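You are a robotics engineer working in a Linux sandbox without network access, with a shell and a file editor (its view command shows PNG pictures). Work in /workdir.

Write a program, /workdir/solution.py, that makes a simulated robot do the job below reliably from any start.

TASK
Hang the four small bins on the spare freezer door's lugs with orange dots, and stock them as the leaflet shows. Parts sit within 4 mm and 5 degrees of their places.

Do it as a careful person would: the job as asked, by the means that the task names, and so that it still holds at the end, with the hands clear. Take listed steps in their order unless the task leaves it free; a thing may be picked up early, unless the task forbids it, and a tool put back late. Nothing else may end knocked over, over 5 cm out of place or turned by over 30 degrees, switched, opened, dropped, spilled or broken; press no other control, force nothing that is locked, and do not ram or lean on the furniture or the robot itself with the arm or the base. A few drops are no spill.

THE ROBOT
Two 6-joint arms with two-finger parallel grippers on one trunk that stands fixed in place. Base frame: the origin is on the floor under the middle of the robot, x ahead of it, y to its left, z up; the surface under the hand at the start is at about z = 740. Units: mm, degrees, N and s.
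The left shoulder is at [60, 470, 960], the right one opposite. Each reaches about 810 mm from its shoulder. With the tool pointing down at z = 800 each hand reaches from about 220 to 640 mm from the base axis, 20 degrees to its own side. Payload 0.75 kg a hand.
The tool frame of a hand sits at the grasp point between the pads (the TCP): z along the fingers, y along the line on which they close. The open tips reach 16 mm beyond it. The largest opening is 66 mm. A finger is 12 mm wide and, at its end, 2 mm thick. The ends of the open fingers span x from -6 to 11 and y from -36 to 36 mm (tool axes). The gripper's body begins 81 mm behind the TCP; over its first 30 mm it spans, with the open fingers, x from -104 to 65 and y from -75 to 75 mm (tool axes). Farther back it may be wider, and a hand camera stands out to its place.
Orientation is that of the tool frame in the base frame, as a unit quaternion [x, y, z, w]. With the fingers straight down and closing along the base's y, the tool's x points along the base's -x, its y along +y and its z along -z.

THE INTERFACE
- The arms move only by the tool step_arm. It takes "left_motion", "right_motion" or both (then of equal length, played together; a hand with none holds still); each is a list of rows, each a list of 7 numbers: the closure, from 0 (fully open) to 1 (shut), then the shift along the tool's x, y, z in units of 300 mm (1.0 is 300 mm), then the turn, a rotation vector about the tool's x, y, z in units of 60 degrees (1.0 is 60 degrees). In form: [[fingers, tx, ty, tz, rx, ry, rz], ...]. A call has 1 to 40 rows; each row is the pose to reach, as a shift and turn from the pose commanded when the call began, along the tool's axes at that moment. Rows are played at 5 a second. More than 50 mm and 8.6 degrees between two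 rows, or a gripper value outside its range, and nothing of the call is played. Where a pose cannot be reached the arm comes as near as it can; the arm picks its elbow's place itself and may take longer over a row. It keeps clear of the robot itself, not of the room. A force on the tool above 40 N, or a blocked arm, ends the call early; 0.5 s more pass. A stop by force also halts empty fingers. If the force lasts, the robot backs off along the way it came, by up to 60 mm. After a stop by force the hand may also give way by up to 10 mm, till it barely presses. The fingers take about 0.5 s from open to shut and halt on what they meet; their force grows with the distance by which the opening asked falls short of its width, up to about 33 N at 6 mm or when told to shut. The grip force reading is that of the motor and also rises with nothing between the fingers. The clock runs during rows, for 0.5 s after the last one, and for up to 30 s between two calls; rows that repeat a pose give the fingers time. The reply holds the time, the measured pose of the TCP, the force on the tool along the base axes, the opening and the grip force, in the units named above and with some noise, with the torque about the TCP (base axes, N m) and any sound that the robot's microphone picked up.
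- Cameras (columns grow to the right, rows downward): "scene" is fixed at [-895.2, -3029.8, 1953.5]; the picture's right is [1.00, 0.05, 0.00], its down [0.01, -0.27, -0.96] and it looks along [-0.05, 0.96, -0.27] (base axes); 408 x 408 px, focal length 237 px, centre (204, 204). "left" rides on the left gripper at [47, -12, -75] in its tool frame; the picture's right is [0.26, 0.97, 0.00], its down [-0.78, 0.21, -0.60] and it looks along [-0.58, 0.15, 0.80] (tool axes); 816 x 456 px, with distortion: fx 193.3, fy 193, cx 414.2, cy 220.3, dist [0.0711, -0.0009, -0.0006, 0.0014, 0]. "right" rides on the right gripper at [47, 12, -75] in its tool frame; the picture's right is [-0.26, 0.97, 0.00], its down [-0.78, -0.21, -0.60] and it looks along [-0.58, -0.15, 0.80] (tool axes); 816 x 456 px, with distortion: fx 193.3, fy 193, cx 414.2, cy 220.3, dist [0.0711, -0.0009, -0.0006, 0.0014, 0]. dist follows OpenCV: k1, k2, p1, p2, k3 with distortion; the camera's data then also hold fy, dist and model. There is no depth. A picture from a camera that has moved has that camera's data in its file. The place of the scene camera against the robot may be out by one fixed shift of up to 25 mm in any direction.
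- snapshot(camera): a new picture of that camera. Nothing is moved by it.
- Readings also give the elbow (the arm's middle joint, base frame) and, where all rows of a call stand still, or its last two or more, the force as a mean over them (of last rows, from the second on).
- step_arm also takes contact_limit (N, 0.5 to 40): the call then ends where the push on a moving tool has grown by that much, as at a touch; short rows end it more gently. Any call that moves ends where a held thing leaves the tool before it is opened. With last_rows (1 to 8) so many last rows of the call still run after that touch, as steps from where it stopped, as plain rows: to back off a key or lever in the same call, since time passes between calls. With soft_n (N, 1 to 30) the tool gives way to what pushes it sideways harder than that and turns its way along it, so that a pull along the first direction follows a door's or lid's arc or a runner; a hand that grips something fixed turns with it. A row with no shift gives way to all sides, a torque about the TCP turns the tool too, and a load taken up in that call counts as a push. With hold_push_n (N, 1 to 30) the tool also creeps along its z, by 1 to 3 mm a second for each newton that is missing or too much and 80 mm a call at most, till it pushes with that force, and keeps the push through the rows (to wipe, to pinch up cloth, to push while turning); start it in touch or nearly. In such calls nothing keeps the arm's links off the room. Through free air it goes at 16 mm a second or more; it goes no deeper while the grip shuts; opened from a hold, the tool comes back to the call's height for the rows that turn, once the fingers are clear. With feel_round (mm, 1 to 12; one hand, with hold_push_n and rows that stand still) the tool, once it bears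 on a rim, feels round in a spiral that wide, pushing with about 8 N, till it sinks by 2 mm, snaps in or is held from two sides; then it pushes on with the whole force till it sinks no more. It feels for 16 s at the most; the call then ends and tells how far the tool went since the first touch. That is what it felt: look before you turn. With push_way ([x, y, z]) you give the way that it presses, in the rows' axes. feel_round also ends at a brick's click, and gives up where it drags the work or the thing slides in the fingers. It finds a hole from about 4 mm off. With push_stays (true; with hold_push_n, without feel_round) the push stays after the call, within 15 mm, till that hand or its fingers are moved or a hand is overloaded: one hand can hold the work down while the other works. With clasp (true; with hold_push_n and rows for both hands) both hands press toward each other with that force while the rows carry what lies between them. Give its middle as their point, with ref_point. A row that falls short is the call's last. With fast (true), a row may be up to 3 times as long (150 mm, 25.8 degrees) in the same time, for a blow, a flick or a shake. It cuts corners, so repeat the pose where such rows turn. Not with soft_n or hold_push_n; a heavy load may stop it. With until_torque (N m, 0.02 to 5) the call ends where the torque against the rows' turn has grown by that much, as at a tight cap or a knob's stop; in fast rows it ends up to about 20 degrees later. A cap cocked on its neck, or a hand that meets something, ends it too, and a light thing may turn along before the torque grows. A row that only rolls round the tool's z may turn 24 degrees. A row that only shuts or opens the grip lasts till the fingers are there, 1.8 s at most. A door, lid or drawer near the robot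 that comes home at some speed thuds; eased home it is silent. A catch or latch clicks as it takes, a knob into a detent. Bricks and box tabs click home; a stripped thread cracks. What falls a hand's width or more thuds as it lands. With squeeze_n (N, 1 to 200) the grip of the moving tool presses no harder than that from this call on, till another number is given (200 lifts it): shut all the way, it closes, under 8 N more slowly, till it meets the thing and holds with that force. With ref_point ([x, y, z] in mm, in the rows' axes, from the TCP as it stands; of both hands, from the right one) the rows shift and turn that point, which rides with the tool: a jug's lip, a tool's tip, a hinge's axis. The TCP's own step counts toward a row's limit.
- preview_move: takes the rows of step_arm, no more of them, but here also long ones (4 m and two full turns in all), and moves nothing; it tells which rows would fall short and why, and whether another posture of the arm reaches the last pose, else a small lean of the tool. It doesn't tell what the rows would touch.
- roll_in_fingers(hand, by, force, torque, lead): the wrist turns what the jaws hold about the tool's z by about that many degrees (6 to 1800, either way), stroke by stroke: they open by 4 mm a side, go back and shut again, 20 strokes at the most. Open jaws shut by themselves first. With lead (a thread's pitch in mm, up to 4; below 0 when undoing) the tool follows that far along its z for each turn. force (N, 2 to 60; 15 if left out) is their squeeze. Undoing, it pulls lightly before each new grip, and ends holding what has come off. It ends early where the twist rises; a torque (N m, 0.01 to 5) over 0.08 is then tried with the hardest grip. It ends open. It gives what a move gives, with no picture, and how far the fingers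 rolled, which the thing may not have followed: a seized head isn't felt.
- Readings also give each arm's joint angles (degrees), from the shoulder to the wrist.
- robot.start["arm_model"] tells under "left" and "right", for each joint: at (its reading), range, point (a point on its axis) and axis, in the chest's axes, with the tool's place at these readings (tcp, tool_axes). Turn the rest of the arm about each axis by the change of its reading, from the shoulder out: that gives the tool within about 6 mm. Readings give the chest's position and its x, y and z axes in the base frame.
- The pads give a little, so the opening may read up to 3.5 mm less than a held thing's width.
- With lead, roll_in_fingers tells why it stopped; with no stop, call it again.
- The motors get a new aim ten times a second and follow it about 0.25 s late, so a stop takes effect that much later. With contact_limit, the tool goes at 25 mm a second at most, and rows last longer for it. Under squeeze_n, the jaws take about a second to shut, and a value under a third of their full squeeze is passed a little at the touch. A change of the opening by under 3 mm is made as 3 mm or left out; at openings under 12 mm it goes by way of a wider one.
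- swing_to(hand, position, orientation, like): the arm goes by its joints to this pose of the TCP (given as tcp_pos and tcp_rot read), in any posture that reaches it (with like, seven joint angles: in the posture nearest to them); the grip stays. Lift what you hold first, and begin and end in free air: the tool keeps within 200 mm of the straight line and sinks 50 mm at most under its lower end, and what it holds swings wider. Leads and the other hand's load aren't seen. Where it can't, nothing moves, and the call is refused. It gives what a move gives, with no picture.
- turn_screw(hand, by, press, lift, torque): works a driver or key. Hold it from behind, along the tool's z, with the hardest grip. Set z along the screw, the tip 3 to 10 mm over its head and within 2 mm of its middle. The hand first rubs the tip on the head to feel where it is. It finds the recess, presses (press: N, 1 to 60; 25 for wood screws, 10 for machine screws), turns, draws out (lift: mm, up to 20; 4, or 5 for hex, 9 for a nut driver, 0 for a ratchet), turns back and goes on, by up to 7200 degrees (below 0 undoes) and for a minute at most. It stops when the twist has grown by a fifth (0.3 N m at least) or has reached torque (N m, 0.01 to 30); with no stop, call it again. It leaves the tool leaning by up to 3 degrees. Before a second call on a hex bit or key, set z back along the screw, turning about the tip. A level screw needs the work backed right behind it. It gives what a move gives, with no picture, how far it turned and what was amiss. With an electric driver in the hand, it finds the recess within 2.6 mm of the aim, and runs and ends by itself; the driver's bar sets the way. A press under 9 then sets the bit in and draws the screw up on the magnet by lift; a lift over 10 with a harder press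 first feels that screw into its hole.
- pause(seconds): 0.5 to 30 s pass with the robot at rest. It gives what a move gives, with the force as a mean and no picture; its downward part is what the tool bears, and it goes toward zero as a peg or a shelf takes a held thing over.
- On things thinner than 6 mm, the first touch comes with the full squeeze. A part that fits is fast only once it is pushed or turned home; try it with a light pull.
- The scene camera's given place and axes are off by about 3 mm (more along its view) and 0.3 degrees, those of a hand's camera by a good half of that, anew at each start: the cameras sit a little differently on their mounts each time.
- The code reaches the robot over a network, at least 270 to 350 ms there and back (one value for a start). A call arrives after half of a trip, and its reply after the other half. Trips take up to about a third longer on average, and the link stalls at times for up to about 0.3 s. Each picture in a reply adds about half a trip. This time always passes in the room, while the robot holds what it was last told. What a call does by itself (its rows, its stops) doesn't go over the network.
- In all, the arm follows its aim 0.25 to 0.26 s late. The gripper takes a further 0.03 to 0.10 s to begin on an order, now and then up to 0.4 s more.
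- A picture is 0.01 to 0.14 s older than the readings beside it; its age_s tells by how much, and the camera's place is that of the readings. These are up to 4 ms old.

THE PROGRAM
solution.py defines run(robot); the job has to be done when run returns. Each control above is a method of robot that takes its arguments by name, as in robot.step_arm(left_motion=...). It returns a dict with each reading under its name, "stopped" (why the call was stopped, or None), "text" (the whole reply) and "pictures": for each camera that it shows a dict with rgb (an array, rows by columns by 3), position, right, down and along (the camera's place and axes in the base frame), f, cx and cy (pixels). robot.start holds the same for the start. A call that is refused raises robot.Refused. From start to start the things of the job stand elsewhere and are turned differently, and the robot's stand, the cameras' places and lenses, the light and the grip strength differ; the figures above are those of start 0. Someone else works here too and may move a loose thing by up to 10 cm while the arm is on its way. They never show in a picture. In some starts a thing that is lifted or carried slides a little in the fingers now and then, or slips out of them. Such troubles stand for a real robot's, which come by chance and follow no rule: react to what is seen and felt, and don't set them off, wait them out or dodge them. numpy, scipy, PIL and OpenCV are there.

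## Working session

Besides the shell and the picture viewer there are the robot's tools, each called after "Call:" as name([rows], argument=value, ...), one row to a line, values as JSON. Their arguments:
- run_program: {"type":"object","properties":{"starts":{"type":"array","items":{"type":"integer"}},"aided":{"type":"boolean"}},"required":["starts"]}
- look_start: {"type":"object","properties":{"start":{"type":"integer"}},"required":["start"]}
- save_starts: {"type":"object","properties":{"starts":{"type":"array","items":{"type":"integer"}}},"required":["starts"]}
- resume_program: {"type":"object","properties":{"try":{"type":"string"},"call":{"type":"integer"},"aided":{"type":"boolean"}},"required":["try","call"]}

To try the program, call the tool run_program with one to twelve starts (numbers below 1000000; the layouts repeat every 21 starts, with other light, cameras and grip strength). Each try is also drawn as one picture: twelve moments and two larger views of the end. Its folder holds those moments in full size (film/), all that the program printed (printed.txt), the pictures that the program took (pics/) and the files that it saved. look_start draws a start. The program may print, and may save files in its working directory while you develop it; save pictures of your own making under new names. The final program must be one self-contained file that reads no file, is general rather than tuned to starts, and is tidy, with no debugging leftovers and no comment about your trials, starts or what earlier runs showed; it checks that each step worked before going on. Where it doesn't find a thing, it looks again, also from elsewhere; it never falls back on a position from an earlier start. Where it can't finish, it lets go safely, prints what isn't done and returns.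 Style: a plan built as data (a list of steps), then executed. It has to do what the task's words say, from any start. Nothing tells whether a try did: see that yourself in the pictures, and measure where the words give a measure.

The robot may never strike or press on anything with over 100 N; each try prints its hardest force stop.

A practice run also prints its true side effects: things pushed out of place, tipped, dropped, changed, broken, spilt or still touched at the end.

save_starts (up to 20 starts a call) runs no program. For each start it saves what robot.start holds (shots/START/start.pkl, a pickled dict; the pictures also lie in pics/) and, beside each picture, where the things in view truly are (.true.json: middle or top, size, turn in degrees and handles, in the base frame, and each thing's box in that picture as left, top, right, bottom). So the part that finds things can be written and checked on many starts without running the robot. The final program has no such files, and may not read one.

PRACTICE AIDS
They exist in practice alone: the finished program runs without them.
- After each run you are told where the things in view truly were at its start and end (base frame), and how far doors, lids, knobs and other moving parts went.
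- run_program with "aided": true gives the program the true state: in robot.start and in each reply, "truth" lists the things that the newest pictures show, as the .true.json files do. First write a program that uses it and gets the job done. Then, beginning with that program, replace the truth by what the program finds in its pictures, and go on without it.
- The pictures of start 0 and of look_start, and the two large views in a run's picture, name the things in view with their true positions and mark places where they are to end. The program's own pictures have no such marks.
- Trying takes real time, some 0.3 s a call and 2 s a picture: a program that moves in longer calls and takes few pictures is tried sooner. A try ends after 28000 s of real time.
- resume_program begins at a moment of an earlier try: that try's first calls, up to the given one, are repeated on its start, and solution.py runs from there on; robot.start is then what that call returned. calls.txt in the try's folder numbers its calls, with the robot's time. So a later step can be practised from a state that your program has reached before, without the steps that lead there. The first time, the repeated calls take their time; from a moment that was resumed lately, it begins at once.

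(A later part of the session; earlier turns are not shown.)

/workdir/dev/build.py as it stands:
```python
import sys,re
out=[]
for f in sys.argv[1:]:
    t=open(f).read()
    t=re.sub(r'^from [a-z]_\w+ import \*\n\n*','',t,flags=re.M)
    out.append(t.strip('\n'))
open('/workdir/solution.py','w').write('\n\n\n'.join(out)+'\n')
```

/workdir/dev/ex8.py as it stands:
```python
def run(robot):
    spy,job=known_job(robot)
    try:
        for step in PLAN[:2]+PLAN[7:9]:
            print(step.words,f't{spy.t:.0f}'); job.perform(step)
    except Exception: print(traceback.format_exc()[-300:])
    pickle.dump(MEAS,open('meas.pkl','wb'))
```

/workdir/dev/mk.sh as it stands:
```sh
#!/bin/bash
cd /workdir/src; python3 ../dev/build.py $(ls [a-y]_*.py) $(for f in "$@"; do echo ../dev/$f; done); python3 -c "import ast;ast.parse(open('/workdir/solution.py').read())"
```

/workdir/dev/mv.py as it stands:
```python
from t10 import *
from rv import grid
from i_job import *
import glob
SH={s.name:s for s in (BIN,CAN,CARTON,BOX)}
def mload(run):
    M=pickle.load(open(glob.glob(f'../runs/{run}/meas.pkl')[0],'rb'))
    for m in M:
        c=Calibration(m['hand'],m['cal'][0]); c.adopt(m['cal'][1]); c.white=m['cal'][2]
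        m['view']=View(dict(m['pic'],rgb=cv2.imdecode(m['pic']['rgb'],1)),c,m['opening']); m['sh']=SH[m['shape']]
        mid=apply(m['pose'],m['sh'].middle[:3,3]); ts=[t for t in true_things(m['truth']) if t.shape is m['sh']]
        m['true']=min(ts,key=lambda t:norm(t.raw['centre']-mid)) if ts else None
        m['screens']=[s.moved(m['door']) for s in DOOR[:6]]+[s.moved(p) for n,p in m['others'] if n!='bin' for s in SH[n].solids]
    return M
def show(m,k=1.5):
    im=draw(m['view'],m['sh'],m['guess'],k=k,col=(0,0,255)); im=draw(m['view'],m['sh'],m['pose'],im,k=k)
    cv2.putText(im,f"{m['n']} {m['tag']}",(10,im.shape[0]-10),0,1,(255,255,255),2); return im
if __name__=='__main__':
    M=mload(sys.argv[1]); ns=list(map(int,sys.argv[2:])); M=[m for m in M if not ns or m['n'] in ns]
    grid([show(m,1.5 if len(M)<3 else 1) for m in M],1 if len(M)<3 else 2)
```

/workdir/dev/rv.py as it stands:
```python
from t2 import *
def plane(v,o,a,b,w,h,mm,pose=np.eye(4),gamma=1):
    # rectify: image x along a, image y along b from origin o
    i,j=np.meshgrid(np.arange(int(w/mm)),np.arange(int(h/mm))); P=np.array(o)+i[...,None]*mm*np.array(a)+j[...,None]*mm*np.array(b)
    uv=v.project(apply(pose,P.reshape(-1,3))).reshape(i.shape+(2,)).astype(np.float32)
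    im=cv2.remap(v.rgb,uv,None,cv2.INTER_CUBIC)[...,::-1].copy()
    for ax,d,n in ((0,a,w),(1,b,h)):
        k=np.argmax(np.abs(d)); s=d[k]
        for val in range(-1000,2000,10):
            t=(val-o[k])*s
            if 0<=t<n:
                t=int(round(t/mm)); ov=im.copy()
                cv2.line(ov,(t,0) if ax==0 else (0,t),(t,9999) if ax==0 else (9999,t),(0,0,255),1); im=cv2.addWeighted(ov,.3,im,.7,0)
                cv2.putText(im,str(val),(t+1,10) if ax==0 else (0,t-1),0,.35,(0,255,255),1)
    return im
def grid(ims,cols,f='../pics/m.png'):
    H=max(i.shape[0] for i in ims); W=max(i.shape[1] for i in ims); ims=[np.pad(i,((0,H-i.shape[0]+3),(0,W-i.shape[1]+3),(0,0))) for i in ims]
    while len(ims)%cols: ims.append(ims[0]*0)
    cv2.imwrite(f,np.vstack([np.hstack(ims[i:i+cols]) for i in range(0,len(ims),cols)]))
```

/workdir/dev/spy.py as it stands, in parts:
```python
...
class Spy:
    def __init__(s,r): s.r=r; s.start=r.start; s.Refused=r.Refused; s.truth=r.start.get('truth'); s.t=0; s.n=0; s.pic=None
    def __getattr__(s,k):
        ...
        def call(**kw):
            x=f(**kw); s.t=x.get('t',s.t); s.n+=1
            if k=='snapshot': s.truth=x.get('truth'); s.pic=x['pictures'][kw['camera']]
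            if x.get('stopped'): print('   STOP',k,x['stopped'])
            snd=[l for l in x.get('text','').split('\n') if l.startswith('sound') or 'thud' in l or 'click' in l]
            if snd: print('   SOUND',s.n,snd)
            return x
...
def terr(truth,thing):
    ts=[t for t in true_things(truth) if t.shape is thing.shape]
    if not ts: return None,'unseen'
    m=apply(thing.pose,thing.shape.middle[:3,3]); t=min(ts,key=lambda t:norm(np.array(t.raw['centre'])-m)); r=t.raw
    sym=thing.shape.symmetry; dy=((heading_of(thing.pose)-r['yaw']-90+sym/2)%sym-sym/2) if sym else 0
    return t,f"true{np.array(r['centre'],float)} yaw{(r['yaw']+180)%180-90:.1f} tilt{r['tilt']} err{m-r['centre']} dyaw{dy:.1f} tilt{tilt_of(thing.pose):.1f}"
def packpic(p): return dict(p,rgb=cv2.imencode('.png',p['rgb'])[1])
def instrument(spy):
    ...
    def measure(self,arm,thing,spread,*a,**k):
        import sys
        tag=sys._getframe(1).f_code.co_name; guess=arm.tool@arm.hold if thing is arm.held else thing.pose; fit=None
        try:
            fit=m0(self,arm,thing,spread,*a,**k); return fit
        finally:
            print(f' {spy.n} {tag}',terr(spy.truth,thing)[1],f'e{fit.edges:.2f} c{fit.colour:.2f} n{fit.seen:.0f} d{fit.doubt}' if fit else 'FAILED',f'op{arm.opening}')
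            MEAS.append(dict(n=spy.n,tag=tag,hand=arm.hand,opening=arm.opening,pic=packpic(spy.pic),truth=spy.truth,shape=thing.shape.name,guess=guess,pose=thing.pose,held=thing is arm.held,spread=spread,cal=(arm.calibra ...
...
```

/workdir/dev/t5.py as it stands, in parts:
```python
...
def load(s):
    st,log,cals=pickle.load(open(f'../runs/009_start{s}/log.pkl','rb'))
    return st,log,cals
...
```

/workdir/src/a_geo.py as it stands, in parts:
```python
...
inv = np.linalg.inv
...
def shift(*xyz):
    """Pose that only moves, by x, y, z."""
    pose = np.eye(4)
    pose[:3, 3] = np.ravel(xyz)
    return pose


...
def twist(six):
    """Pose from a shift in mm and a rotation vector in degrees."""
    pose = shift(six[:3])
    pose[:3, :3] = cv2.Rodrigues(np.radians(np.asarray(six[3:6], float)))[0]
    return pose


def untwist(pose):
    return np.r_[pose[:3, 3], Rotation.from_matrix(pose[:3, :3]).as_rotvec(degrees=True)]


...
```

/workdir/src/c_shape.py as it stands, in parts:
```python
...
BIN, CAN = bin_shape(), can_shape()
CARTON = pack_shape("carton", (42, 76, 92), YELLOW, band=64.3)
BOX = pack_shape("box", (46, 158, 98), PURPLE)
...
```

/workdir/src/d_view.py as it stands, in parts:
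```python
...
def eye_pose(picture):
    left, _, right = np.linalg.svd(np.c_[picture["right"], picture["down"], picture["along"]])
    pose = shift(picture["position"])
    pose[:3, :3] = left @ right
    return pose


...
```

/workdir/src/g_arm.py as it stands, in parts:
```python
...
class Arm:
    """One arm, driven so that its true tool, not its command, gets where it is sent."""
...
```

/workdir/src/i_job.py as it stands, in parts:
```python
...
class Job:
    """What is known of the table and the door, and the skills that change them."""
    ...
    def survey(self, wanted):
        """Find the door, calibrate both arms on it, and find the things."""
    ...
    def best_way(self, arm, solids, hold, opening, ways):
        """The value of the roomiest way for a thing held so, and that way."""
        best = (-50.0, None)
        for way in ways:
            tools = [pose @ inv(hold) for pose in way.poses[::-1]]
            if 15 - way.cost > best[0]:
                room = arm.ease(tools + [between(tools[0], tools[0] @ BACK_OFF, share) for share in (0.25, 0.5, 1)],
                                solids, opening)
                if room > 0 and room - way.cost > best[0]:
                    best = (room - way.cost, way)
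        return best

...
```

Call:
run_program(starts=[0,3], aided=true)

```text
start 0: the program ran to its end; ended at 28 s after 12 calls; force stops 0; side effects: mini bin is still touched; picture: runs/018_start0/film.png
truly, at the start (base frame, mm): small door bin middle [397.0, 451.0, 774.0], turned -90.0 degrees; small door bin middle [397.0, 239.0, 774.0], turned -90.0 degrees; small door bin middle [503.0, 451.0, 774.0], turned -90.0 degrees; small door bin middle [503.0, 239.0, 774.0], turned -90.0 degrees; peach nectar can middle [399.0, 35.0, 793.0], turned -110.0 degrees; peach nectar can middle [399.0, -49.0, 793.0], turned -85.0 degrees; peach nectar can middle [410.0, -142.0, 793.0], turned 116.0 degrees; lemon ice carton middle [399.0, -233.0, 790.0], turned -87.0 degrees; lemon ice carton middle [475.0, -233.0, 790.0], turned 76.0 degrees; freeze pop box middle [499.0, -35.0, 793.0], turned -88.0 degrees; blue t-shirt middle [490.0, -495.0, 779.0], its own corners (two of the hem, then the upper outer ends) [[409.0, -490.0, 746.0], [485.0, -472.0, 745.0], [506.0, -593.0, 745.0], [429.0, -422.0, 747.0]], the middle of its top edge [582.0, -548.0, 746.0], 17% lying open; white tub middle [481.0, -505.0, 777.0], turned -90.0 degrees
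truly, at the end (base frame, mm): small door bin middle [397.0, 451.0, 774.0], turned -90.0 degrees; small door bin middle [397.0, 239.0, 774.0], turned -90.0 degrees; small door bin middle [503.0, 451.0, 774.0], turned -90.0 degrees; small door bin middle [508.0, 234.0, 797.0], turned -90.0 degrees; peach nectar can middle [399.0, 35.0, 793.0], turned -110.0 degrees; peach nectar can middle [399.0, -49.0, 793.0], turned -85.0 degrees; peach nectar can middle [410.0, -142.0, 793.0], turned 116.0 degrees; lemon ice carton middle [399.0, -233.0, 790.0], turned -87.0 degrees; lemon ice carton middle [475.0, -233.0, 790.0], turned 76.0 degrees; freeze pop box middle [499.0, -35.0, 793.0], turned -88.0 degrees; bin tray middle [451.0, 345.0, 747.0], turned -90.0 degrees; spare freezer door middle [685.0, 116.0, 981.0], turned -90.0 degrees; stock tray middle [451.0, -105.0, 747.0], turned -90.0 degrees; blue t-shirt middle [490.0, -495.0, 779.0], its own corners (two of the hem, then the upper outer ends) [[409.0, -490.0, 746.0], [485.0, -472.0, 745.0], [506.0, -593.0, 745.0], [429.0, -422.0, 747.0]], the middle of its top edge [582.0, -548.0, 746.0], 17% lying open; white tub middle [481.0, -505.0, 777.0], turned -90.0 degrees
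hang the lower left bin t0
 4 pick true[503. 239. 774.] yaw0.0 tilt0 err[ 0.7  0.4 -1. ] dyaw-0.0 tilt0.0 e0.75 c0.81 n132 d[0.1 0.2 0.2 0.  0.  0.1] op24.1
 10 pick true[503. 238. 774.] yaw0.0 tilt0 err[ 0.6  0.7 -1. ] dyaw0.5 tilt0.0 e0.69 c0.73 n67 d[0.1 0.2 0.3 0.  0.  0.2] op2.2
 12 pick true[508. 234. 797.] yaw0.0 tilt1 err[-0.   0.8 -2.1] dyaw0.5 tilt1.9 e0.75 c0.73 n66 d[0.3 0.2 0.4 0.6 0.7 0.6] op2.2
                 ~~~~~~~~~~~^^^^^^
  File "solution.py", line 1255, in perform
    way = self.carry(move.arm, move.grasp, chosen)
  File "solution.py", line 1208, in carry
    raise Trouble(f"the {arm.held.shape.name} sits badly in the fingers")
<run_path>.Trouble: the bin sits badly in the fingers

start 3: the program ran to its end; ended at 22 s after 9 calls; force stops 0; side effects: mini bin is still touched; picture: runs/018_start3/film.png
truly, at the start (base frame, mm): small door bin middle [397.0, 451.0, 774.0], turned -90.0 degrees; small door bin middle [397.0, 239.0, 774.0], turned -90.0 degrees; small door bin middle [503.0, 451.0, 774.0], turned -90.0 degrees; small door bin middle [503.0, 239.0, 774.0], turned -90.0 degrees; peach nectar can middle [416.0, 29.0, 793.0], turned 111.0 degrees; peach nectar can middle [391.0, -63.0, 793.0], turned -84.0 degrees; peach nectar can middle [376.0, -161.0, 793.0], turned -92.0 degrees; lemon ice carton middle [395.0, -247.0, 790.0], turned -86.0 degrees; lemon ice carton middle [488.0, -201.0, 790.0], turned 5.0 degrees; freeze pop box middle [491.0, -46.0, 793.0], turned -87.0 degrees; blue t-shirt middle [490.0, -495.0, 779.0], its own corners (two of the hem, then the upper outer ends) [[409.0, -490.0, 746.0], [485.0, -472.0, 745.0], [506.0, -593.0, 745.0], [429.0, -422.0, 747.0]], the middle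 of its top edge [582.0, -548.0, 746.0], 17% lying open; white tub middle [481.0, -505.0, 777.0], turned -90.0 degrees
truly, at the end (base frame, mm): small door bin middle [397.0, 451.0, 774.0], turned -90.0 degrees; small door bin middle [397.0, 239.0, 774.0], turned -90.0 degrees; small door bin middle [503.0, 451.0, 774.0], turned -90.0 degrees; small door bin middle [504.0, 234.0, 795.0], turned -90.0 degrees; peach nectar can middle [416.0, 29.0, 793.0], turned 111.0 degrees; peach nectar can middle [391.0, -63.0, 793.0], turned -84.0 degrees; peach nectar can middle [376.0, -161.0, 793.0], turned -92.0 degrees; lemon ice carton middle [395.0, -247.0, 790.0], turned -86.0 degrees; lemon ice carton middle [488.0, -201.0, 790.0], turned 5.0 degrees; freeze pop box middle [491.0, -46.0, 793.0], turned -87.0 degrees; bin tray middle [451.0, 345.0, 747.0], turned -90.0 degrees; spare freezer door middle [685.0, 116.0, 981.0], turned -90.0 degrees; stock tray middle [445.0, -118.0, 747.0], turned -89.0 degrees; blue t-shirt middle [490.0, -495.0, 779.0], its own corners (two of the hem, then the upper outer ends) [[409.0, -490.0, 746.0], [485.0, -472.0, 745.0], [506.0, -593.0, 745.0], [429.0, -422.0, 747.0]], the middle of its top edge [582.0, -548.0, 746.0], 17% lying open; white tub middle [481.0, -505.0, 777.0], turned -90.0 degrees
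hang the lower left bin t0
 4 pick true[503. 239. 774.] yaw0.0 tilt0 err[ 0.6 -0.3 -0.9] dyaw0.2 tilt0.0 e0.80 c0.88 n124 d[0.1 0.2 0.1 0.  0.  0.1] op24.5
   settle 0 tries miss 1.7 [-0.6 -1.4  2.5] bias [-0.1  0.1 -0.1  0.  -0.1  0.1]
 7 pick true[503. 237. 774.] yaw0.0 tilt0 err[ 0.1 -0.6 -0.9] dyaw0.6 tilt0.0 e0.66 c0.70 n56 d[0.1 0.2 0.3 0.  0.  0.2] op2.5
 9 pick true[504. 234. 795.] yaw0.0 tilt2 err[ 0.5 -0.6 -1. ] dyaw0.9 tilt1.9 e0.73 c0.80 n58 d[0.3 0.2 0.4 0.6 0.7 0.6] op2.5
                 ~~~~~~~~~~~^^^^^^
  File "solution.py", line 1255, in perform
    way = self.carry(move.arm, move.grasp, chosen)
  File "solution.py", line 1208, in carry
    raise Trouble(f"the {arm.held.shape.name} sits badly in the fingers")
<run_path>.Trouble: the bin sits badly in the fingers
```

```bash
cd /workdir; python3 - <<'E'
p='src/i_job.py'; t=open(p).read()
t=t.replace('if room > 0 and room','if room > (-3 if arm.held else 0) and room')
open(p,'w').write(t)
p='dev/spy.py'; t=open(p).read()
t=t.replace("yaw{(r['yaw']+180)%180-90:.1f} tilt{r['tilt']}","yaw{(r['yaw']+180)%180-90:.0f} tilt{r['tilt']}/{r['foot_top_z'][1]-r['foot_top_z'][0]-thing.shape.size[2]:.0f}").replace(" d{fit.doubt}","")
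open(p,'w').write(t)
E
cd dev; ./mk.sh base.py spy.py ex8.py
```

```text
(no output)
```

Call:
run_program(starts=[0,3], aided=true)

```text
start 0: the program ran to its end; ended at 58 s after 26 calls; force stops 0; side effects: none; picture: runs/019_start0/film.png
truly, at the start (base frame, mm): small door bin middle [397.0, 451.0, 774.0], turned -90.0 degrees; small door bin middle [397.0, 239.0, 774.0], turned -90.0 degrees; small door bin middle [503.0, 451.0, 774.0], turned -90.0 degrees; small door bin middle [503.0, 239.0, 774.0], turned -90.0 degrees; peach nectar can middle [399.0, 35.0, 793.0], turned -110.0 degrees; peach nectar can middle [399.0, -49.0, 793.0], turned -85.0 degrees; peach nectar can middle [410.0, -142.0, 793.0], turned 116.0 degrees; lemon ice carton middle [399.0, -233.0, 790.0], turned -87.0 degrees; lemon ice carton middle [475.0, -233.0, 790.0], turned 76.0 degrees; freeze pop box middle [499.0, -35.0, 793.0], turned -88.0 degrees; blue t-shirt middle [490.0, -495.0, 779.0], its own corners (two of the hem, then the upper outer ends) [[409.0, -490.0, 746.0], [485.0, -472.0, 745.0], [506.0, -593.0, 745.0], [429.0, -422.0, 747.0]], the middle of its top edge [582.0, -548.0, 746.0], 17% lying open; white tub middle [481.0, -505.0, 777.0], turned -90.0 degrees
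truly, at the end (base frame, mm): small door bin middle [397.0, 451.0, 774.0], turned -90.0 degrees; small door bin middle [397.0, 239.0, 774.0], turned -90.0 degrees; small door bin middle [503.0, 451.0, 774.0], turned -90.0 degrees; small door bin middle [614.0, 215.0, 783.0], turned -91.0 degrees; peach nectar can middle [399.0, 35.0, 793.0], turned -110.0 degrees; peach nectar can middle [399.0, -49.0, 793.0], turned -85.0 degrees; peach nectar can middle [410.0, -142.0, 793.0], turned 116.0 degrees; lemon ice carton middle [399.0, -233.0, 790.0], turned -87.0 degrees; lemon ice carton middle [475.0, -233.0, 790.0], turned 76.0 degrees; freeze pop box middle [499.0, -35.0, 793.0], turned -88.0 degrees; spare freezer door middle [703.0, 109.0, 981.0], turned -90.0 degrees; bin tray middle [451.0, 345.0, 747.0], turned -90.0 degrees; stock tray middle [451.0, -105.0, 747.0], turned -90.0 degrees; blue t-shirt middle [490.0, -495.0, 779.0], its own corners (two of the hem, then the upper outer ends) [[409.0, -490.0, 746.0], [485.0, -472.0, 745.0], [506.0, -593.0, 745.0], [429.0, -422.0, 747.0]], the middle of its top edge [582.0, -548.0, 746.0], 17% lying open; white tub middle [481.0, -505.0, 777.0], turned -90.0 degrees
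hang the lower left bin t0
 4 pick true[503. 239. 774.] yaw0 tilt0/0 err[ 0.7  0.4 -1.1] dyaw-0.0 tilt0.0 e0.75 c0.79 n132 op24.1
   settle 3 tries miss 1.0 [-0.6  0.6  0.5] bias [-0.   0.2 -0.   0.1 -0.1  0. ]
 11 pick true[503. 238. 774.] yaw0 tilt0/0 err[ 0.7  0.3 -1. ] dyaw0.3 tilt0.0 e0.73 c0.73 n66 op2.2
 13 pick true[505. 235. 794.] yaw0 tilt1/3 err[-0.1  0.3 -2.1] dyaw0.6 tilt1.6 e0.77 c0.74 n66 op2.2
 15 carry true[581. 218. 842.] yaw-1 tilt1/2 err[-0.4  0.2 -4.4] dyaw1.2 tilt2.0 e0.82 c0.70 n70 op2.2
 17 carry true[581. 223. 848.] yaw-1 tilt2/8 err[-0.3 -0.6 -6.1] dyaw1.2 tilt1.4 e0.79 c0.75 n72 op2.2
 22 hang true[611. 208. 847.] yaw0 tilt4/14 err[-0.1 -0.8 -7.5] dyaw0.9 tilt1.1 e0.78 c0.60 n53 op2.2
 26 let_go true[614. 215. 783.] yaw-1 tilt9/28 err[13.5  8.1 38. ] dyaw1.0 tilt0.0 FAILED op12.6
~~~~~~~~~~~^^^^^^^^^^^^^^^^^^^^^^
  File "solution.py", line 1340, in measure
    fit=m0(self,arm,thing,spread,*a,**k); return fit
  File "solution.py", line 1107, in measure
    raise Trouble(f"the {thing.shape.name} is not where it should be")
<run_path>.Trouble: the bin is not where it should be

start 3: the program ran to its end; ended at 37 s after 16 calls; force stops 0; side effects: mini bin is still touched; picture: runs/019_start3/film.png
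truly, at the start (base frame, mm): small door bin middle [397.0, 451.0, 774.0], turned -90.0 degrees; small door bin middle [397.0, 239.0, 774.0], turned -90.0 degrees; small door bin middle [503.0, 451.0, 774.0], turned -90.0 degrees; small door bin middle [503.0, 239.0, 774.0], turned -90.0 degrees; peach nectar can middle [416.0, 29.0, 793.0], turned 111.0 degrees; peach nectar can middle [391.0, -63.0, 793.0], turned -84.0 degrees; peach nectar can middle [376.0, -161.0, 793.0], turned -92.0 degrees; lemon ice carton middle [395.0, -247.0, 790.0], turned -86.0 degrees; lemon ice carton middle [488.0, -201.0, 790.0], turned 5.0 degrees; freeze pop box middle [491.0, -46.0, 793.0], turned -87.0 degrees; blue t-shirt middle [490.0, -495.0, 779.0], its own corners (two of the hem, then the upper outer ends) [[409.0, -490.0, 746.0], [485.0, -472.0, 745.0], [506.0, -593.0, 745.0], [429.0, -422.0, 747.0]], the middle of its top edge [582.0, -548.0, 746.0], 17% lying open; white tub middle [481.0, -505.0, 777.0], turned -90.0 degrees
truly, at the end (base frame, mm): small door bin middle [397.0, 451.0, 774.0], turned -90.0 degrees; small door bin middle [397.0, 239.0, 774.0], turned -90.0 degrees; small door bin middle [503.0, 451.0, 774.0], turned -90.0 degrees; small door bin middle [609.0, 208.0, 842.0], turned -90.0 degrees; peach nectar can middle [416.0, 29.0, 793.0], turned 111.0 degrees; peach nectar can middle [391.0, -63.0, 793.0], turned -84.0 degrees; peach nectar can middle [376.0, -161.0, 793.0], turned -92.0 degrees; lemon ice carton middle [395.0, -247.0, 790.0], turned -86.0 degrees; lemon ice carton middle [488.0, -201.0, 790.0], turned 5.0 degrees; freeze pop box middle [491.0, -46.0, 793.0], turned -87.0 degrees; spare freezer door middle [700.0, 110.0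, 981.0], turned -89.0 degrees; bin tray middle [451.0, 345.0, 747.0], turned -90.0 degrees; stock tray middle [445.0, -118.0, 747.0], turned -89.0 degrees; blue t-shirt middle [490.0, -495.0, 779.0], its own corners (two of the hem, then the upper outer ends) [[409.0, -490.0, 746.0], [485.0, -472.0, 745.0], [506.0, -593.0, 745.0], [429.0, -422.0, 747.0]], the middle of its top edge [582.0, -548.0, 746.0], 17% lying open; white tub middle [481.0, -505.0, 777.0], turned -90.0 degrees
hang the lower left bin t0
 4 pick true[503. 239. 774.] yaw0 tilt0/0 err[ 0.6 -0.3 -0.9] dyaw0.2 tilt0.0 e0.78 c0.87 n124 op24.5
   settle 0 tries miss 1.6 [-0.1 -1.4  3. ] bias [-0.   0.2 -0.1  0.   0.   0.1]
 7 pick true[503. 238. 774.] yaw0 tilt0/0 err[ 0.2 -0.5 -0.9] dyaw0.5 tilt0.0 e0.71 c0.70 n56 op2.5
 9 pick true[503. 236. 796.] yaw0 tilt1/4 err[ 0.5 -0.6 -1.5] dyaw0.9 tilt1.5 e0.75 c0.73 n58 op2.5
 11 carry true[583. 220. 844.] yaw-1 tilt1/2 err[-1.  -0.7 -3.5] dyaw1.3 tilt1.2 e0.66 c0.80 n60 op2.5
 16 hang true[609. 208. 842.] yaw0 tilt3/11 err[ 4.1 -1.2 -3.4] dyaw-1.0 tilt1.6 FAILED op2.6
^^^^^^^^^^^^^^^^^^^^^^^^^^^^^^^^^
  File "solution.py", line 1340, in measure
    fit=m0(self,arm,thing,spread,*a,**k); return fit
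  File "solution.py", line 1107, in measure
    raise Trouble(f"the {thing.shape.name} is not where it should be")
<run_path>.Trouble: the bin is not where it should be
```

```bash
cd /workdir/dev; python3 mv.py 019_start0 17 22
```

```text
(no output)
```

View /workdir/pics/m.png

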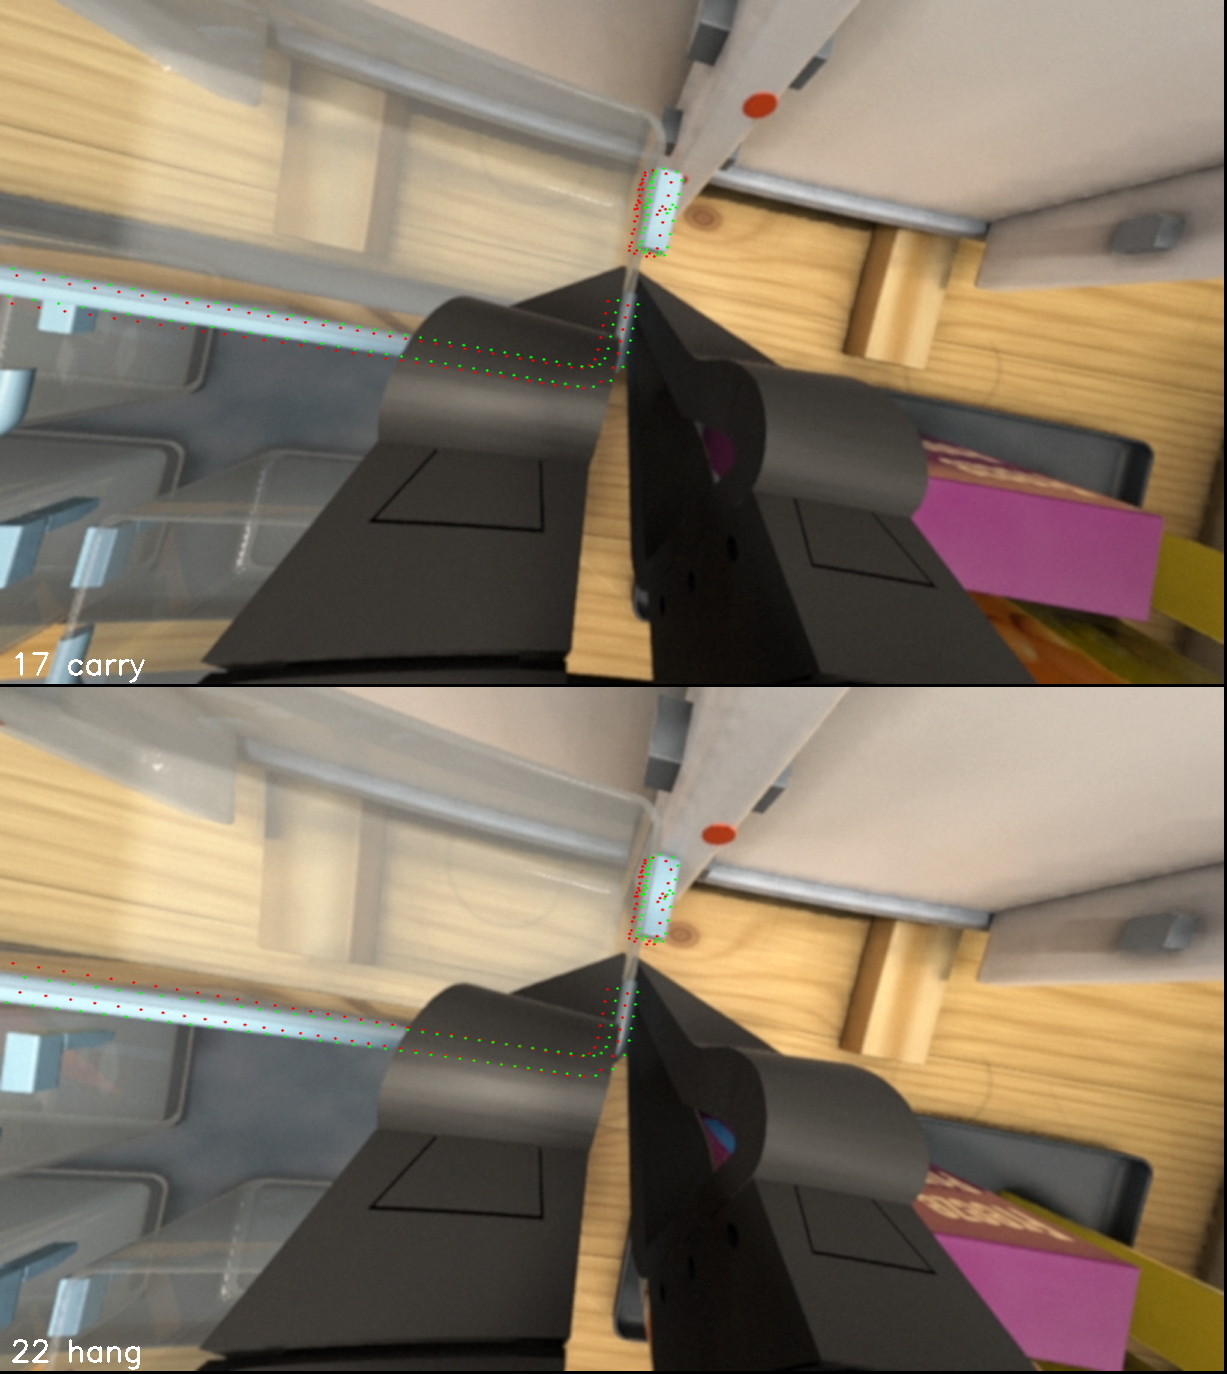

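```bash
cd /workdir/dev; cat > q.py <<'E'
from mv import *
np.set_printoptions(precision=2)
for r in ('019_start0','019_start3','018_start0','018_start3'):
    M=mload(r); hold=None
    for m in M:
        T=m['view'].tool
        if m['held']:
            before=m['guess']@inv(hold); h=inv(T)@m['pose']
            print(m['n'],m['tag'],'tool moved',untwist(inv(before)@T),'hold change',untwist(h@inv(hold)),'age',m['pic'].get('age_s'))
        hold=inv(T)@m['pose']
E
python3 q.py
```

```text
13 pick tool moved [ 1.12  3.38  0.19 -0.24  0.17  0.03] hold change [-0.12 -0.13 -0.09 -1.12  0.64 -0.7 ] age 0.055
15 carry tool moved [ 1.08  3.    0.32 -0.26  0.17  0.05] hold change [-0.25 -0.04  0.03 -1.12  0.5  -1.15] age 0.051
17 carry tool moved [ 1.1   3.12  0.19 -0.25  0.07  0.02] hold change [-0.15 -0.16  0.01 -0.71  0.51 -0.74] age 0.025
22 hang tool moved [ 1.22  3.04  0.51 -0.22  0.18 -0.  ] hold change [-0.15 -0.01 -0.3   0.65  0.2  -1.79] age 0.046
9 pick tool moved [1.92 2.02 0.32 0.02 0.03 0.06] hold change [-0.18 -0.09 -0.03 -1.21  0.57 -0.99] age 0.038
11 carry tool moved [ 1.68  2.13  0.35 -0.07  0.03  0.  ] hold change [-0.13 -0.07  0.18 -0.7   0.22 -0.78] age 0.025
16 hang tool moved [ 1.71  1.97  0.26 -0.02 -0.06 -0.04] hold change [0. 0. 0. 0. 0. 0.] age 0.034
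12 pick tool moved [ 1.06  3.1   0.34 -0.23  0.18  0.02] hold change [ 0.06 -0.16 -0.1  -0.94  0.94 -0.67] age 0.037
9 pick tool moved [ 1.98  2.02  0.4  -0.06 -0.09  0.05] hold change [-0.13 -0.18  0.05 -1.11  0.64 -0.94] age 0.045
```

```bash
cd /workdir/dev; cat ../start0/pics/000_left.json; echo; cat > q.py <<'E'
from mv import *
np.set_printoptions(precision=2)
for s in range(0,8):
    r=type('R',(),{})(); r.start=pickle.load(open(f'../shots/{s}/start.pkl','rb'))
    for h in ('left','right'):
        a=Arm(r,h); print(s,h,a.calibration.mount[:3,3],a.joints-np.delete(r.start[h+'_joint angles'],2),end=' | ')
    print()
for r in ('019_start0','019_start3'):
    M=mload(r); print(M[0]['cal'][0][:3,3],M[0]['cal'][1]); print([ (m['n'],m['pic']['position']) for m in M[:2]])
E
python3 q.py; sed -n 1,30p t5.py
```

```text
{"position": [231.7, 206.3, 1262.1], "right": [-0.2534, 0.9673, 0.0161], "down": [0.7835, 0.1954, 0.5899], "along": [0.5675, 0.1621, -0.8073], "f": 193.3, "cx": 414.2, "cy": 220.3, "fy": 193.0, "dist": [0.0711, -0.0009, -0.0006, 0.0014, 0], "model": "radial", "age_s": 0.034}
0 left [ 46.63 -13.88 -75.59] [ 0.06 -0.07  0.23 -0.   -0.04  0.04] | 0 right [ 47.6   13.45 -74.78] [ 0.05 -0.17  0.19 -0.02 -0.1   0.11] | 
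1 left [ 47.08 -13.94 -75.34] [-0.02 -0.15  0.34 -0.   -0.13 -0.04] | 1 right [ 47.32  13.33 -74.78] [ 0.09 -0.05  0.15 -0.02 -0.09  0.01] | 
2 left [ 46.38 -11.58 -75.54] [-0.01 -0.04  0.11 -0.1  -0.03  0.03] | 2 right [ 48.05  11.96 -75.02] [ 0.   -0.05  0.24  0.02 -0.17 -0.03] | 
3 left [ 46.23 -13.43 -75.35] [ 0.   -0.09  0.25 -0.01 -0.03  0.02] | 3 right [ 47.93  13.44 -74.72] [-0.02 -0.08  0.15  0.02 -0.04  0.01] | 
4 left [ 48.88 -12.44 -75.3 ] [ 0.02 -0.13  0.22 -0.   -0.03  0.1 ] | 4 right [ 46.33  12.18 -74.88] [ 0.07 -0.08  0.16 -0.02 -0.17  0.18] | 
5 left [ 45.91 -12.39 -75.26] [-0.03 -0.11  0.12 -0.09 -0.07  0.03] | 5 right [ 48.33  12.11 -74.93] [ 0.05 -0.11  0.16  0.   -0.15  0.19] | 
6 left [ 46.4  -13.63 -75.44] [ 0.05 -0.22  0.32 -0.11 -0.12 -0.03] | 6 right [ 47.58  13.34 -75.07] [ 0.02 -0.15  0.24 -0.02 -0.17 -0.03] | 
7 left [ 46.03 -11.33 -75.46] [-0.01 -0.14  0.16 -0.14 -0.04 -0.04] | 7 right [ 48.05  11.86 -74.72] [-0.09 -0.12  0.19  0.02 -0.05 -0.02] | 
[ 46.63 -13.88 -75.59] [  0.49   0.21  -1.17  -3.68  -1.47   1.11 -10.44   0.17  -2.43   0.31   0.28  -0.87  -1.38  -0.91  -0.03  -0.14   0.06   0.07]
[(4, array([463.3, 180.1, 931.4])), (11, array([492.5, 181.6, 888.1]))]
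[ 46.23 -13.43 -75.35] [-0.11 -0.05  0.33  1.11  0.71  0.35  3.48  2.47 -0.87  0.   -0.2   0.19 -0.07 -0.38  3.87 -0.01 -0.04 -0.03]
[(4, array([449.6, 155.8, 935.2])), (7, array([479.7, 155.1, 891.3]))]
from rv import *
SS=(0,2,3,6,10,12,15,19)
def load(s):
    st,log,cals=pickle.load(open(f'../runs/009_start{s}/log.pkl','rb'))
    return st,log,cals
if __name__=='__main__':
  out={}
  for s in SS:
    st,log,cals=load(s); door=shift(626,166 if s==10 else 116,740)
    tr=[t for t in log[9][3] if 'door' in t['name'] and 'spare' in t['name']][0]; door=shift(tr['centre'][0]-59,tr['centre'][1],740)
    for h in ('left','right'):
        c=Calibration(h,cals[h]['mount']); V=[View(p,c,o) for hh,o,p,t,e in log if hh==h]
        t=time.time()
        try:
            d,lv=c.settle(V,door); n=[len(match(v,dots_of(d,lv),1)) for v in V]
            print(s,h,tr['yaw'],door[:3,3],round(time.time()-t,1),lv.tolist(),sum(n),n,[len(v.dots) for v in V],c.values[:12],c.white)
        except Trouble as e: print(s,h,e,[len(v.dots) for v in V])
        out[s,h]=c
  pickle.dump(out,open('cal9.pkl','wb'))
```

```bash
cd /workdir/dev; tail -30 ../runs/009_start0/solution.py; cat > q.py <<'E'
from mv import *
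np.set_printoptions(precision=4)
st,log,cals=load(0)
print(log[3][4]); print({k:v for k,v in st.items() if k.startswith('left')}); print({k:v for k,v in log[3][2].items() if k!='rgb'})
E
python3 q.py
```

```text
        if joint_room(joints) < -3:
            raise Trouble(f"the {self.hand} arm cannot reach its goal")
        self.follow(self.route(joints, solids), speed, rests=2)


import pickle,time
np.set_printoptions(suppress=True,precision=2,linewidth=170)
CAL={'left':[(380,310,970,10,25,5),(390,260,1090,-55,45,-85),(430,240,1110,-55,30,-80),(450,290,990,-70,30,-70),(440,30,1010,5,20,50),(350,30,1040,-20,20,5),(300,110,1010,0,40,-15),(370,120,1090,5,70,85),(500,110,960,10,60,20),(440,340,1020,0,0,0)],
 'right':[(380,-120,1030,20,30,15),(320,-70,980,-10,25,-5),(400,0,1090,25,40,35),(360,100,1080,45,40,15),(460,-20,1010,45,40,-25),(430,10,1090,50,30,70),(400,-60,1080,55,20,60),(440,-120,1030,85,25,80),(420,-200,1000,60,55,90),(520,-220,1030,0,10,0)]}
def run(robot):
    obst=[block((590,800),(-200,450),(700,1240)),block((300,900),(-900,1000),(700,875)),block((-200,200),(-600,600),(600,850))]
    arms={h:Arm(robot,h) for h in CAL}; log=[]; door=None; T=[0,0]; cals={}
    for h,a in arms.items():
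        a.grip(0); V=[]; oth=[o for o in arms.values() if o is not a][0]
        for p in CAL[h]:
            t=time.time(); M=aim(p[:3],*p[3:]); a.travel(M,obst+oth.solids()); T[0]+=time.time()-t; t=time.time()
            e=untwist(inv(M)@a.tool); sn=robot.snapshot(camera=h); T[1]+=time.time()-t
            log.append((h,a.opening,sn['pictures'][h],sn.get('truth'),e)); V.append(View(sn['pictures'][h],a.calibration,a.opening))
        try: door,lv=a.calibration.settle(V,door); print(h,door[:3,3],lv.tolist(),sum(len(match(v,dots_of(door,lv),1)) for v in V))
        except Trouble as e: print(e)
        cals[h]=a.calibration.__dict__
        ms=[]
        for k in range(2):
            M=aim((450,200*-MIRROR[h]-20*k,950+20*k),0,30); a.travel(M,obst+oth.solids()) if k==0 else a.glide(M); m=[a.miss(M)]
            for i in range(3): a.glide(M); m.append(a.miss(M))
            ms.append(np.round(m,1))
        print(*ms)
        a.travel(aim((280,-430*MIRROR[h],1150),0,0),obst+oth.solids())
    print('T',np.round(T))
    pickle.dump(({k:v for k,v in robot.start.items() if k!='pictures'},log,cals),open('log.pkl','wb'))
[-2.349  -1.7851  1.5478  0.1935 -0.3674 -0.2812]
{'left_tcp_pos': [277.3, 221.3, 1186.1], 'left_tcp_rot': [0.001, 1.0, 0.008, -0.007], 'left_wrist_force': [-0.6, -0.2, -0.9], 'left_moment': [-0.02, 0.0, 0.03], 'left_grip_width': 65.9, 'left_gripper_force': 0.1, 'left_joint angles': [48.8, 0.5, 0.0, 64.5, 0.0, 116.1, 48.7], 'left_elbow': [101.0, 423.0, 1259.0]}
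{'position': array([ 392.7,  308.7, 1052.7]), 'right': array([-0.2122,  0.8381, -0.5024]), 'down': array([0.6667, 0.5001, 0.5526]), 'along': array([ 0.7144, -0.2178, -0.6649]), 'f': 193.3, 'cx': 414.2, 'cy': 220.3, 'fy': 193.0, 'dist': array([ 0.0711, -0.0009, -0.0006,  0.0014,  0.    ]), 'model': 'radial', 'age_s': 0.029}
```

```bash
cd /workdir/dev; python3 - <<'E'
p='spy.py'; t=open(p).read()
t=t.replace("MEAS=[]","MEAS=[]; SNAPS=[]")
t=t.replace("s.pic=x['pictures'][kw['camera']]","s.pic=x['pictures'][kw['camera']]; SNAPS.append(dict(n=s.n,hand=kw['camera'],pic=packpic(s.pic),truth=s.truth,reply={a:b for a,b in x.items() if a not in('pictures','truth')},prev=s.prev))\n            else: s.prev={a:b for a,b in x.items() if a not in('pictures','truth')}")
t=t.replace("s.pic=None","s.pic=None; s.prev=None")
open(p,'w').write(t)
E
cat > ex9.py <<'E'
def run(robot):
    spy=Spy(robot); job=Job(spy); t=time.time()
    try:
        job.survey({BIN:4,CAN:3,CARTON:2,BOX:1})
        print(job.door[:3,3],job.levels.tolist(),len(job.things),time.time()-t)
    except Exception: print(traceback.format_exc()[-300:])
    pickle.dump((dict(robot.start,pictures={h:packpic(p) for h,p in robot.start['pictures'].items()}),SNAPS),open('snaps.pkl','wb'))
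    print(SNAPS[0]['reply'].keys())
E
./mk.sh base.py spy.py ex9.py
```

```text
(no output)
```

Call:
run_program(starts=[0,3], aided=true)

```text
start 0: the program ran to its end; ended at 118 s after 51 calls; force stops 0; side effects: none; picture: runs/020_start0/film.png
truly, at the start (base frame, mm): small door bin middle [397.0, 451.0, 774.0], turned -90.0 degrees; small door bin middle [397.0, 239.0, 774.0], turned -90.0 degrees; small door bin middle [503.0, 451.0, 774.0], turned -90.0 degrees; small door bin middle [503.0, 239.0, 774.0], turned -90.0 degrees; peach nectar can middle [399.0, 35.0, 793.0], turned -110.0 degrees; peach nectar can middle [399.0, -49.0, 793.0], turned -85.0 degrees; peach nectar can middle [410.0, -142.0, 793.0], turned 116.0 degrees; lemon ice carton middle [399.0, -233.0, 790.0], turned -87.0 degrees; lemon ice carton middle [475.0, -233.0, 790.0], turned 76.0 degrees; freeze pop box middle [499.0, -35.0, 793.0], turned -88.0 degrees; blue t-shirt middle [490.0, -495.0, 779.0], its own corners (two of the hem, then the upper outer ends) [[409.0, -490.0, 746.0], [485.0, -472.0, 745.0], [506.0, -593.0, 745.0], [429.0, -422.0, 747.0]], the middle of its top edge [582.0, -548.0, 746.0], 17% lying open; white tub middle [481.0, -505.0, 777.0], turned -90.0 degrees
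truly, at the end (base frame, mm): small door bin middle [503.0, 451.0, 774.0], turned -90.0 degrees; small door bin middle [503.0, 239.0, 774.0], turned -90.0 degrees; peach nectar can middle [399.0, -49.0, 793.0], turned -85.0 degrees; peach nectar can middle [410.0, -142.0, 793.0], turned 116.0 degrees; lemon ice carton middle [399.0, -233.0, 790.0], turned -87.0 degrees; lemon ice carton middle [475.0, -233.0, 790.0], turned 76.0 degrees; freeze pop box middle [499.0, -35.0, 793.0], turned -88.0 degrees; blue t-shirt middle [490.0, -495.0, 779.0], its own corners (two of the hem, then the upper outer ends) [[409.0, -490.0, 746.0], [485.0, -472.0, 745.0], [506.0, -593.0, 745.0], [429.0, -422.0, 747.0]], the middle of its top edge [582.0, -548.0, 746.0], 17% lying open; white tub middle [481.0, -505.0, 777.0], turned -90.0 degrees; stock tray middle [451.0, -105.0, 747.0], turned -90.0 degrees; bin tray middle [451.0, 345.0, 747.0], turned -90.0 degrees
[626. 132. 740.] [[0, 4], [1, 5]] 10 154.3144211769104
dict_keys(['stopped', 'text', 'taken'])

start 3: the program ran to its end; ended at 119 s after 51 calls; force stops 0; side effects: none; picture: runs/020_start3/film.png
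truly, at the start (base frame, mm): small door bin middle [397.0, 451.0, 774.0], turned -90.0 degrees; small door bin middle [397.0, 239.0, 774.0], turned -90.0 degrees; small door bin middle [503.0, 451.0, 774.0], turned -90.0 degrees; small door bin middle [503.0, 239.0, 774.0], turned -90.0 degrees; peach nectar can middle [416.0, 29.0, 793.0], turned 111.0 degrees; peach nectar can middle [391.0, -63.0, 793.0], turned -84.0 degrees; peach nectar can middle [376.0, -161.0, 793.0], turned -92.0 degrees; lemon ice carton middle [395.0, -247.0, 790.0], turned -86.0 degrees; lemon ice carton middle [488.0, -201.0, 790.0], turned 5.0 degrees; freeze pop box middle [491.0, -46.0, 793.0], turned -87.0 degrees; blue t-shirt middle [490.0, -495.0, 779.0], its own corners (two of the hem, then the upper outer ends) [[409.0, -490.0, 746.0], [485.0, -472.0, 745.0], [506.0, -593.0, 745.0], [429.0, -422.0, 747.0]], the middle of its top edge [582.0, -548.0, 746.0], 17% lying open; white tub middle [481.0, -505.0, 777.0], turned -90.0 degrees
truly, at the end (base frame, mm): small door bin middle [503.0, 451.0, 774.0], turned -90.0 degrees; small door bin middle [503.0, 239.0, 774.0], turned -90.0 degrees; peach nectar can middle [416.0, 29.0, 793.0], turned 111.0 degrees; peach nectar can middle [376.0, -161.0, 793.0], turned -92.0 degrees; lemon ice carton middle [395.0, -247.0, 790.0], turned -86.0 degrees; lemon ice carton middle [488.0, -201.0, 790.0], turned 5.0 degrees; freeze pop box middle [491.0, -46.0, 793.0], turned -87.0 degrees; blue t-shirt middle [490.0, -495.0, 779.0], its own corners (two of the hem, then the upper outer ends) [[409.0, -490.0, 746.0], [485.0, -472.0, 745.0], [506.0, -593.0, 745.0], [429.0, -422.0, 747.0]], the middle of its top edge [582.0, -548.0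, 746.0], 17% lying open; white tub middle [481.0, -505.0, 777.0], turned -90.0 degrees; stock tray middle [445.0, -118.0, 747.0], turned -89.0 degrees; bin tray middle [451.0, 345.0, 747.0], turned -90.0 degrees; door leaflet middle [846.0, -360.0, 873.0], turned -97.0 degrees
[626. 108. 740.] [[0, 4], [1, 5]] 10 152.50545597076416
dict_keys(['stopped', 'text', 'taken'])
```

```bash
cd /workdir/dev; cat > q.py <<'E'
from mv import *
np.set_printoptions(precision=2)
def rd(r,h):
    M=shift(r[h+'_tcp_pos']); M[:3,:3]=Rotation.from_quat(r[h+'_tcp_rot']).as_matrix(); return M
for run in ('020_start0','020_start3'):
    st,S=pickle.load(open(f'../runs/{run}/snaps.pkl','rb'))
    if run[-1]=='0': print(S[0]['reply'],S[0]['prev']['text'])
    for h in ('left','right'):
        T=[rd(st,h)]+[rd(s['prev'],h) for s in S if s['hand']==h]; C=[eye_pose(st['pictures'][h])]+[eye_pose(s['pic']) for s in S if s['hand']==h]
        def res(x,mode):
            m=inv(T[0])@C[0]@twist(x[:6]); out=[]
            for t,c in zip(T,C):
                p=t@m
                if mode>=1: p=shift(x[6:9])@p
                if mode>=2: p[:3,:3]=twist(np.r_[0,0,0,x[9:12]])[:3,:3]@p[:3,:3]
                out.append(untwist(inv(p)@c))
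            return np.ravel(out)
        for mode in (0,1,2):
            r=least_squares(res,np.zeros(12),args=(mode,)); print(run,h,mode,'mount',(inv(T[0])@C[0]@twist(r.x[:6]))[:3,3],'w',r.x[6:],'rms',r.fun.reshape(-1,6).std(0))
E
python3 q.py
```

```text
{'stopped': None, 'text': 'taken', 'taken': ''} t: 7.0
left_tcp_pos: [379.4, 310.0, 970.8]
left_tcp_rot: [-0.044, 0.976, 0.029, 0.213]
left_wrist_force: [-1.9, 1.2, -1.5]
left_moment: [-0.11, -0.01, -0.01]
left_grip_width: 0.0
left_gripper_force: 22.7
left_joint angles: [36.4, -8.1, 0.0, 120.3, -22.6, 52.5, 53.0]
left_elbow: [72.9, 459.9, 1264.8]
right_tcp_pos: [300.4, -470.2, 1156.2]
right_tcp_rot: [0.0, 1.0, -0.001, -0.008]
right_wrist_force: [0.6, 0.1, 1.0]
right_moment: [-0.02, 0.06, -0.01]
right_grip_width: 65.9
right_gripper_force: 0.0
right_joint angles: [0.0, -19.1, 0.0, 91.0, -0.1, 109.0, -0.1]
right_elbow: [18.0, -469.8, 1262.9]
left joints allow a turn about the tool's z of: [220.0, -120.0]
chest position: [-0.1, -0.1, 960.1]
chest axes: [[1.0, 0.0, 0.0], [0.0, 1.0, 0.0], [0.0, 0.0, 1.0]]
020_start0 left 0 mount [ 46.65 -13.55 -75.2 ] w [0. 0. 0. 0. 0. 0.] rms [0.38 0.58 0.32 0.06 0.08 0.05]
020_start0 left 1 mount [ 47.18 -12.43 -75.61] w [ 0.5  -1.41 -0.06  0.    0.    0.  ] rms [0.12 0.17 0.13 0.06 0.08 0.05]
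020_start0 left 2 mount [ 47.18 -12.43 -75.61] w [ 0.5  -1.41 -0.06 -0.07 -0.09 -0.04] rms [0.12 0.17 0.13 0.05 0.06 0.04]
020_start0 right 0 mount [ 47.73  13.4  -74.9 ] w [0. 0. 0. 0. 0. 0.] rms [0.41 0.29 0.46 0.09 0.07 0.12]
020_start0 right 1 mount [ 47.29  12.52 -75.23] w [-0.43  1.03 -0.28  0.    0.    0.  ] rms [0.26 0.2  0.35 0.09 0.07 0.12]
020_start0 right 2 mount [ 47.29  12.52 -75.23] w [-0.43  1.03 -0.28  0.   -0.07 -0.02] rms [0.26 0.2  0.35 0.09 0.06 0.12]
020_start3 left 0 mount [ 46.31 -13.17 -75.  ] w [0. 0. 0. 0. 0. 0.] rms [0.28 0.38 0.37 0.06 0.05 0.06]
020_start3 left 1 mount [ 46.95 -12.48 -75.27] w [ 0.65 -0.89  0.11  0.    0.    0.  ] rms [0.14 0.16 0.22 0.06 0.05 0.06]
020_start3 left 2 mount [ 46.95 -12.48 -75.27] w [ 0.65 -0.89  0.11  0.04  0.05  0.05] rms [0.14 0.16 0.22 0.05 0.04 0.06]
020_start3 right 0 mount [ 47.91  13.15 -75.01] w [0. 0. 0. 0. 0. 0.] rms [0.36 0.24 0.26 0.08 0.06 0.04]
020_start3 right 1 mount [ 47.34  12.64 -75.2 ] w [-0.58  0.59 -0.31  0.    0.    0.  ] rms [0.15 0.16 0.24 0.08 0.06 0.04]
020_start3 right 2 mount [ 47.34  12.64 -75.2 ] w [-0.58  0.59 -0.31 -0.09 -0.01  0.04] rms [0.15 0.16 0.24 0.08 0.05 0.05]
```

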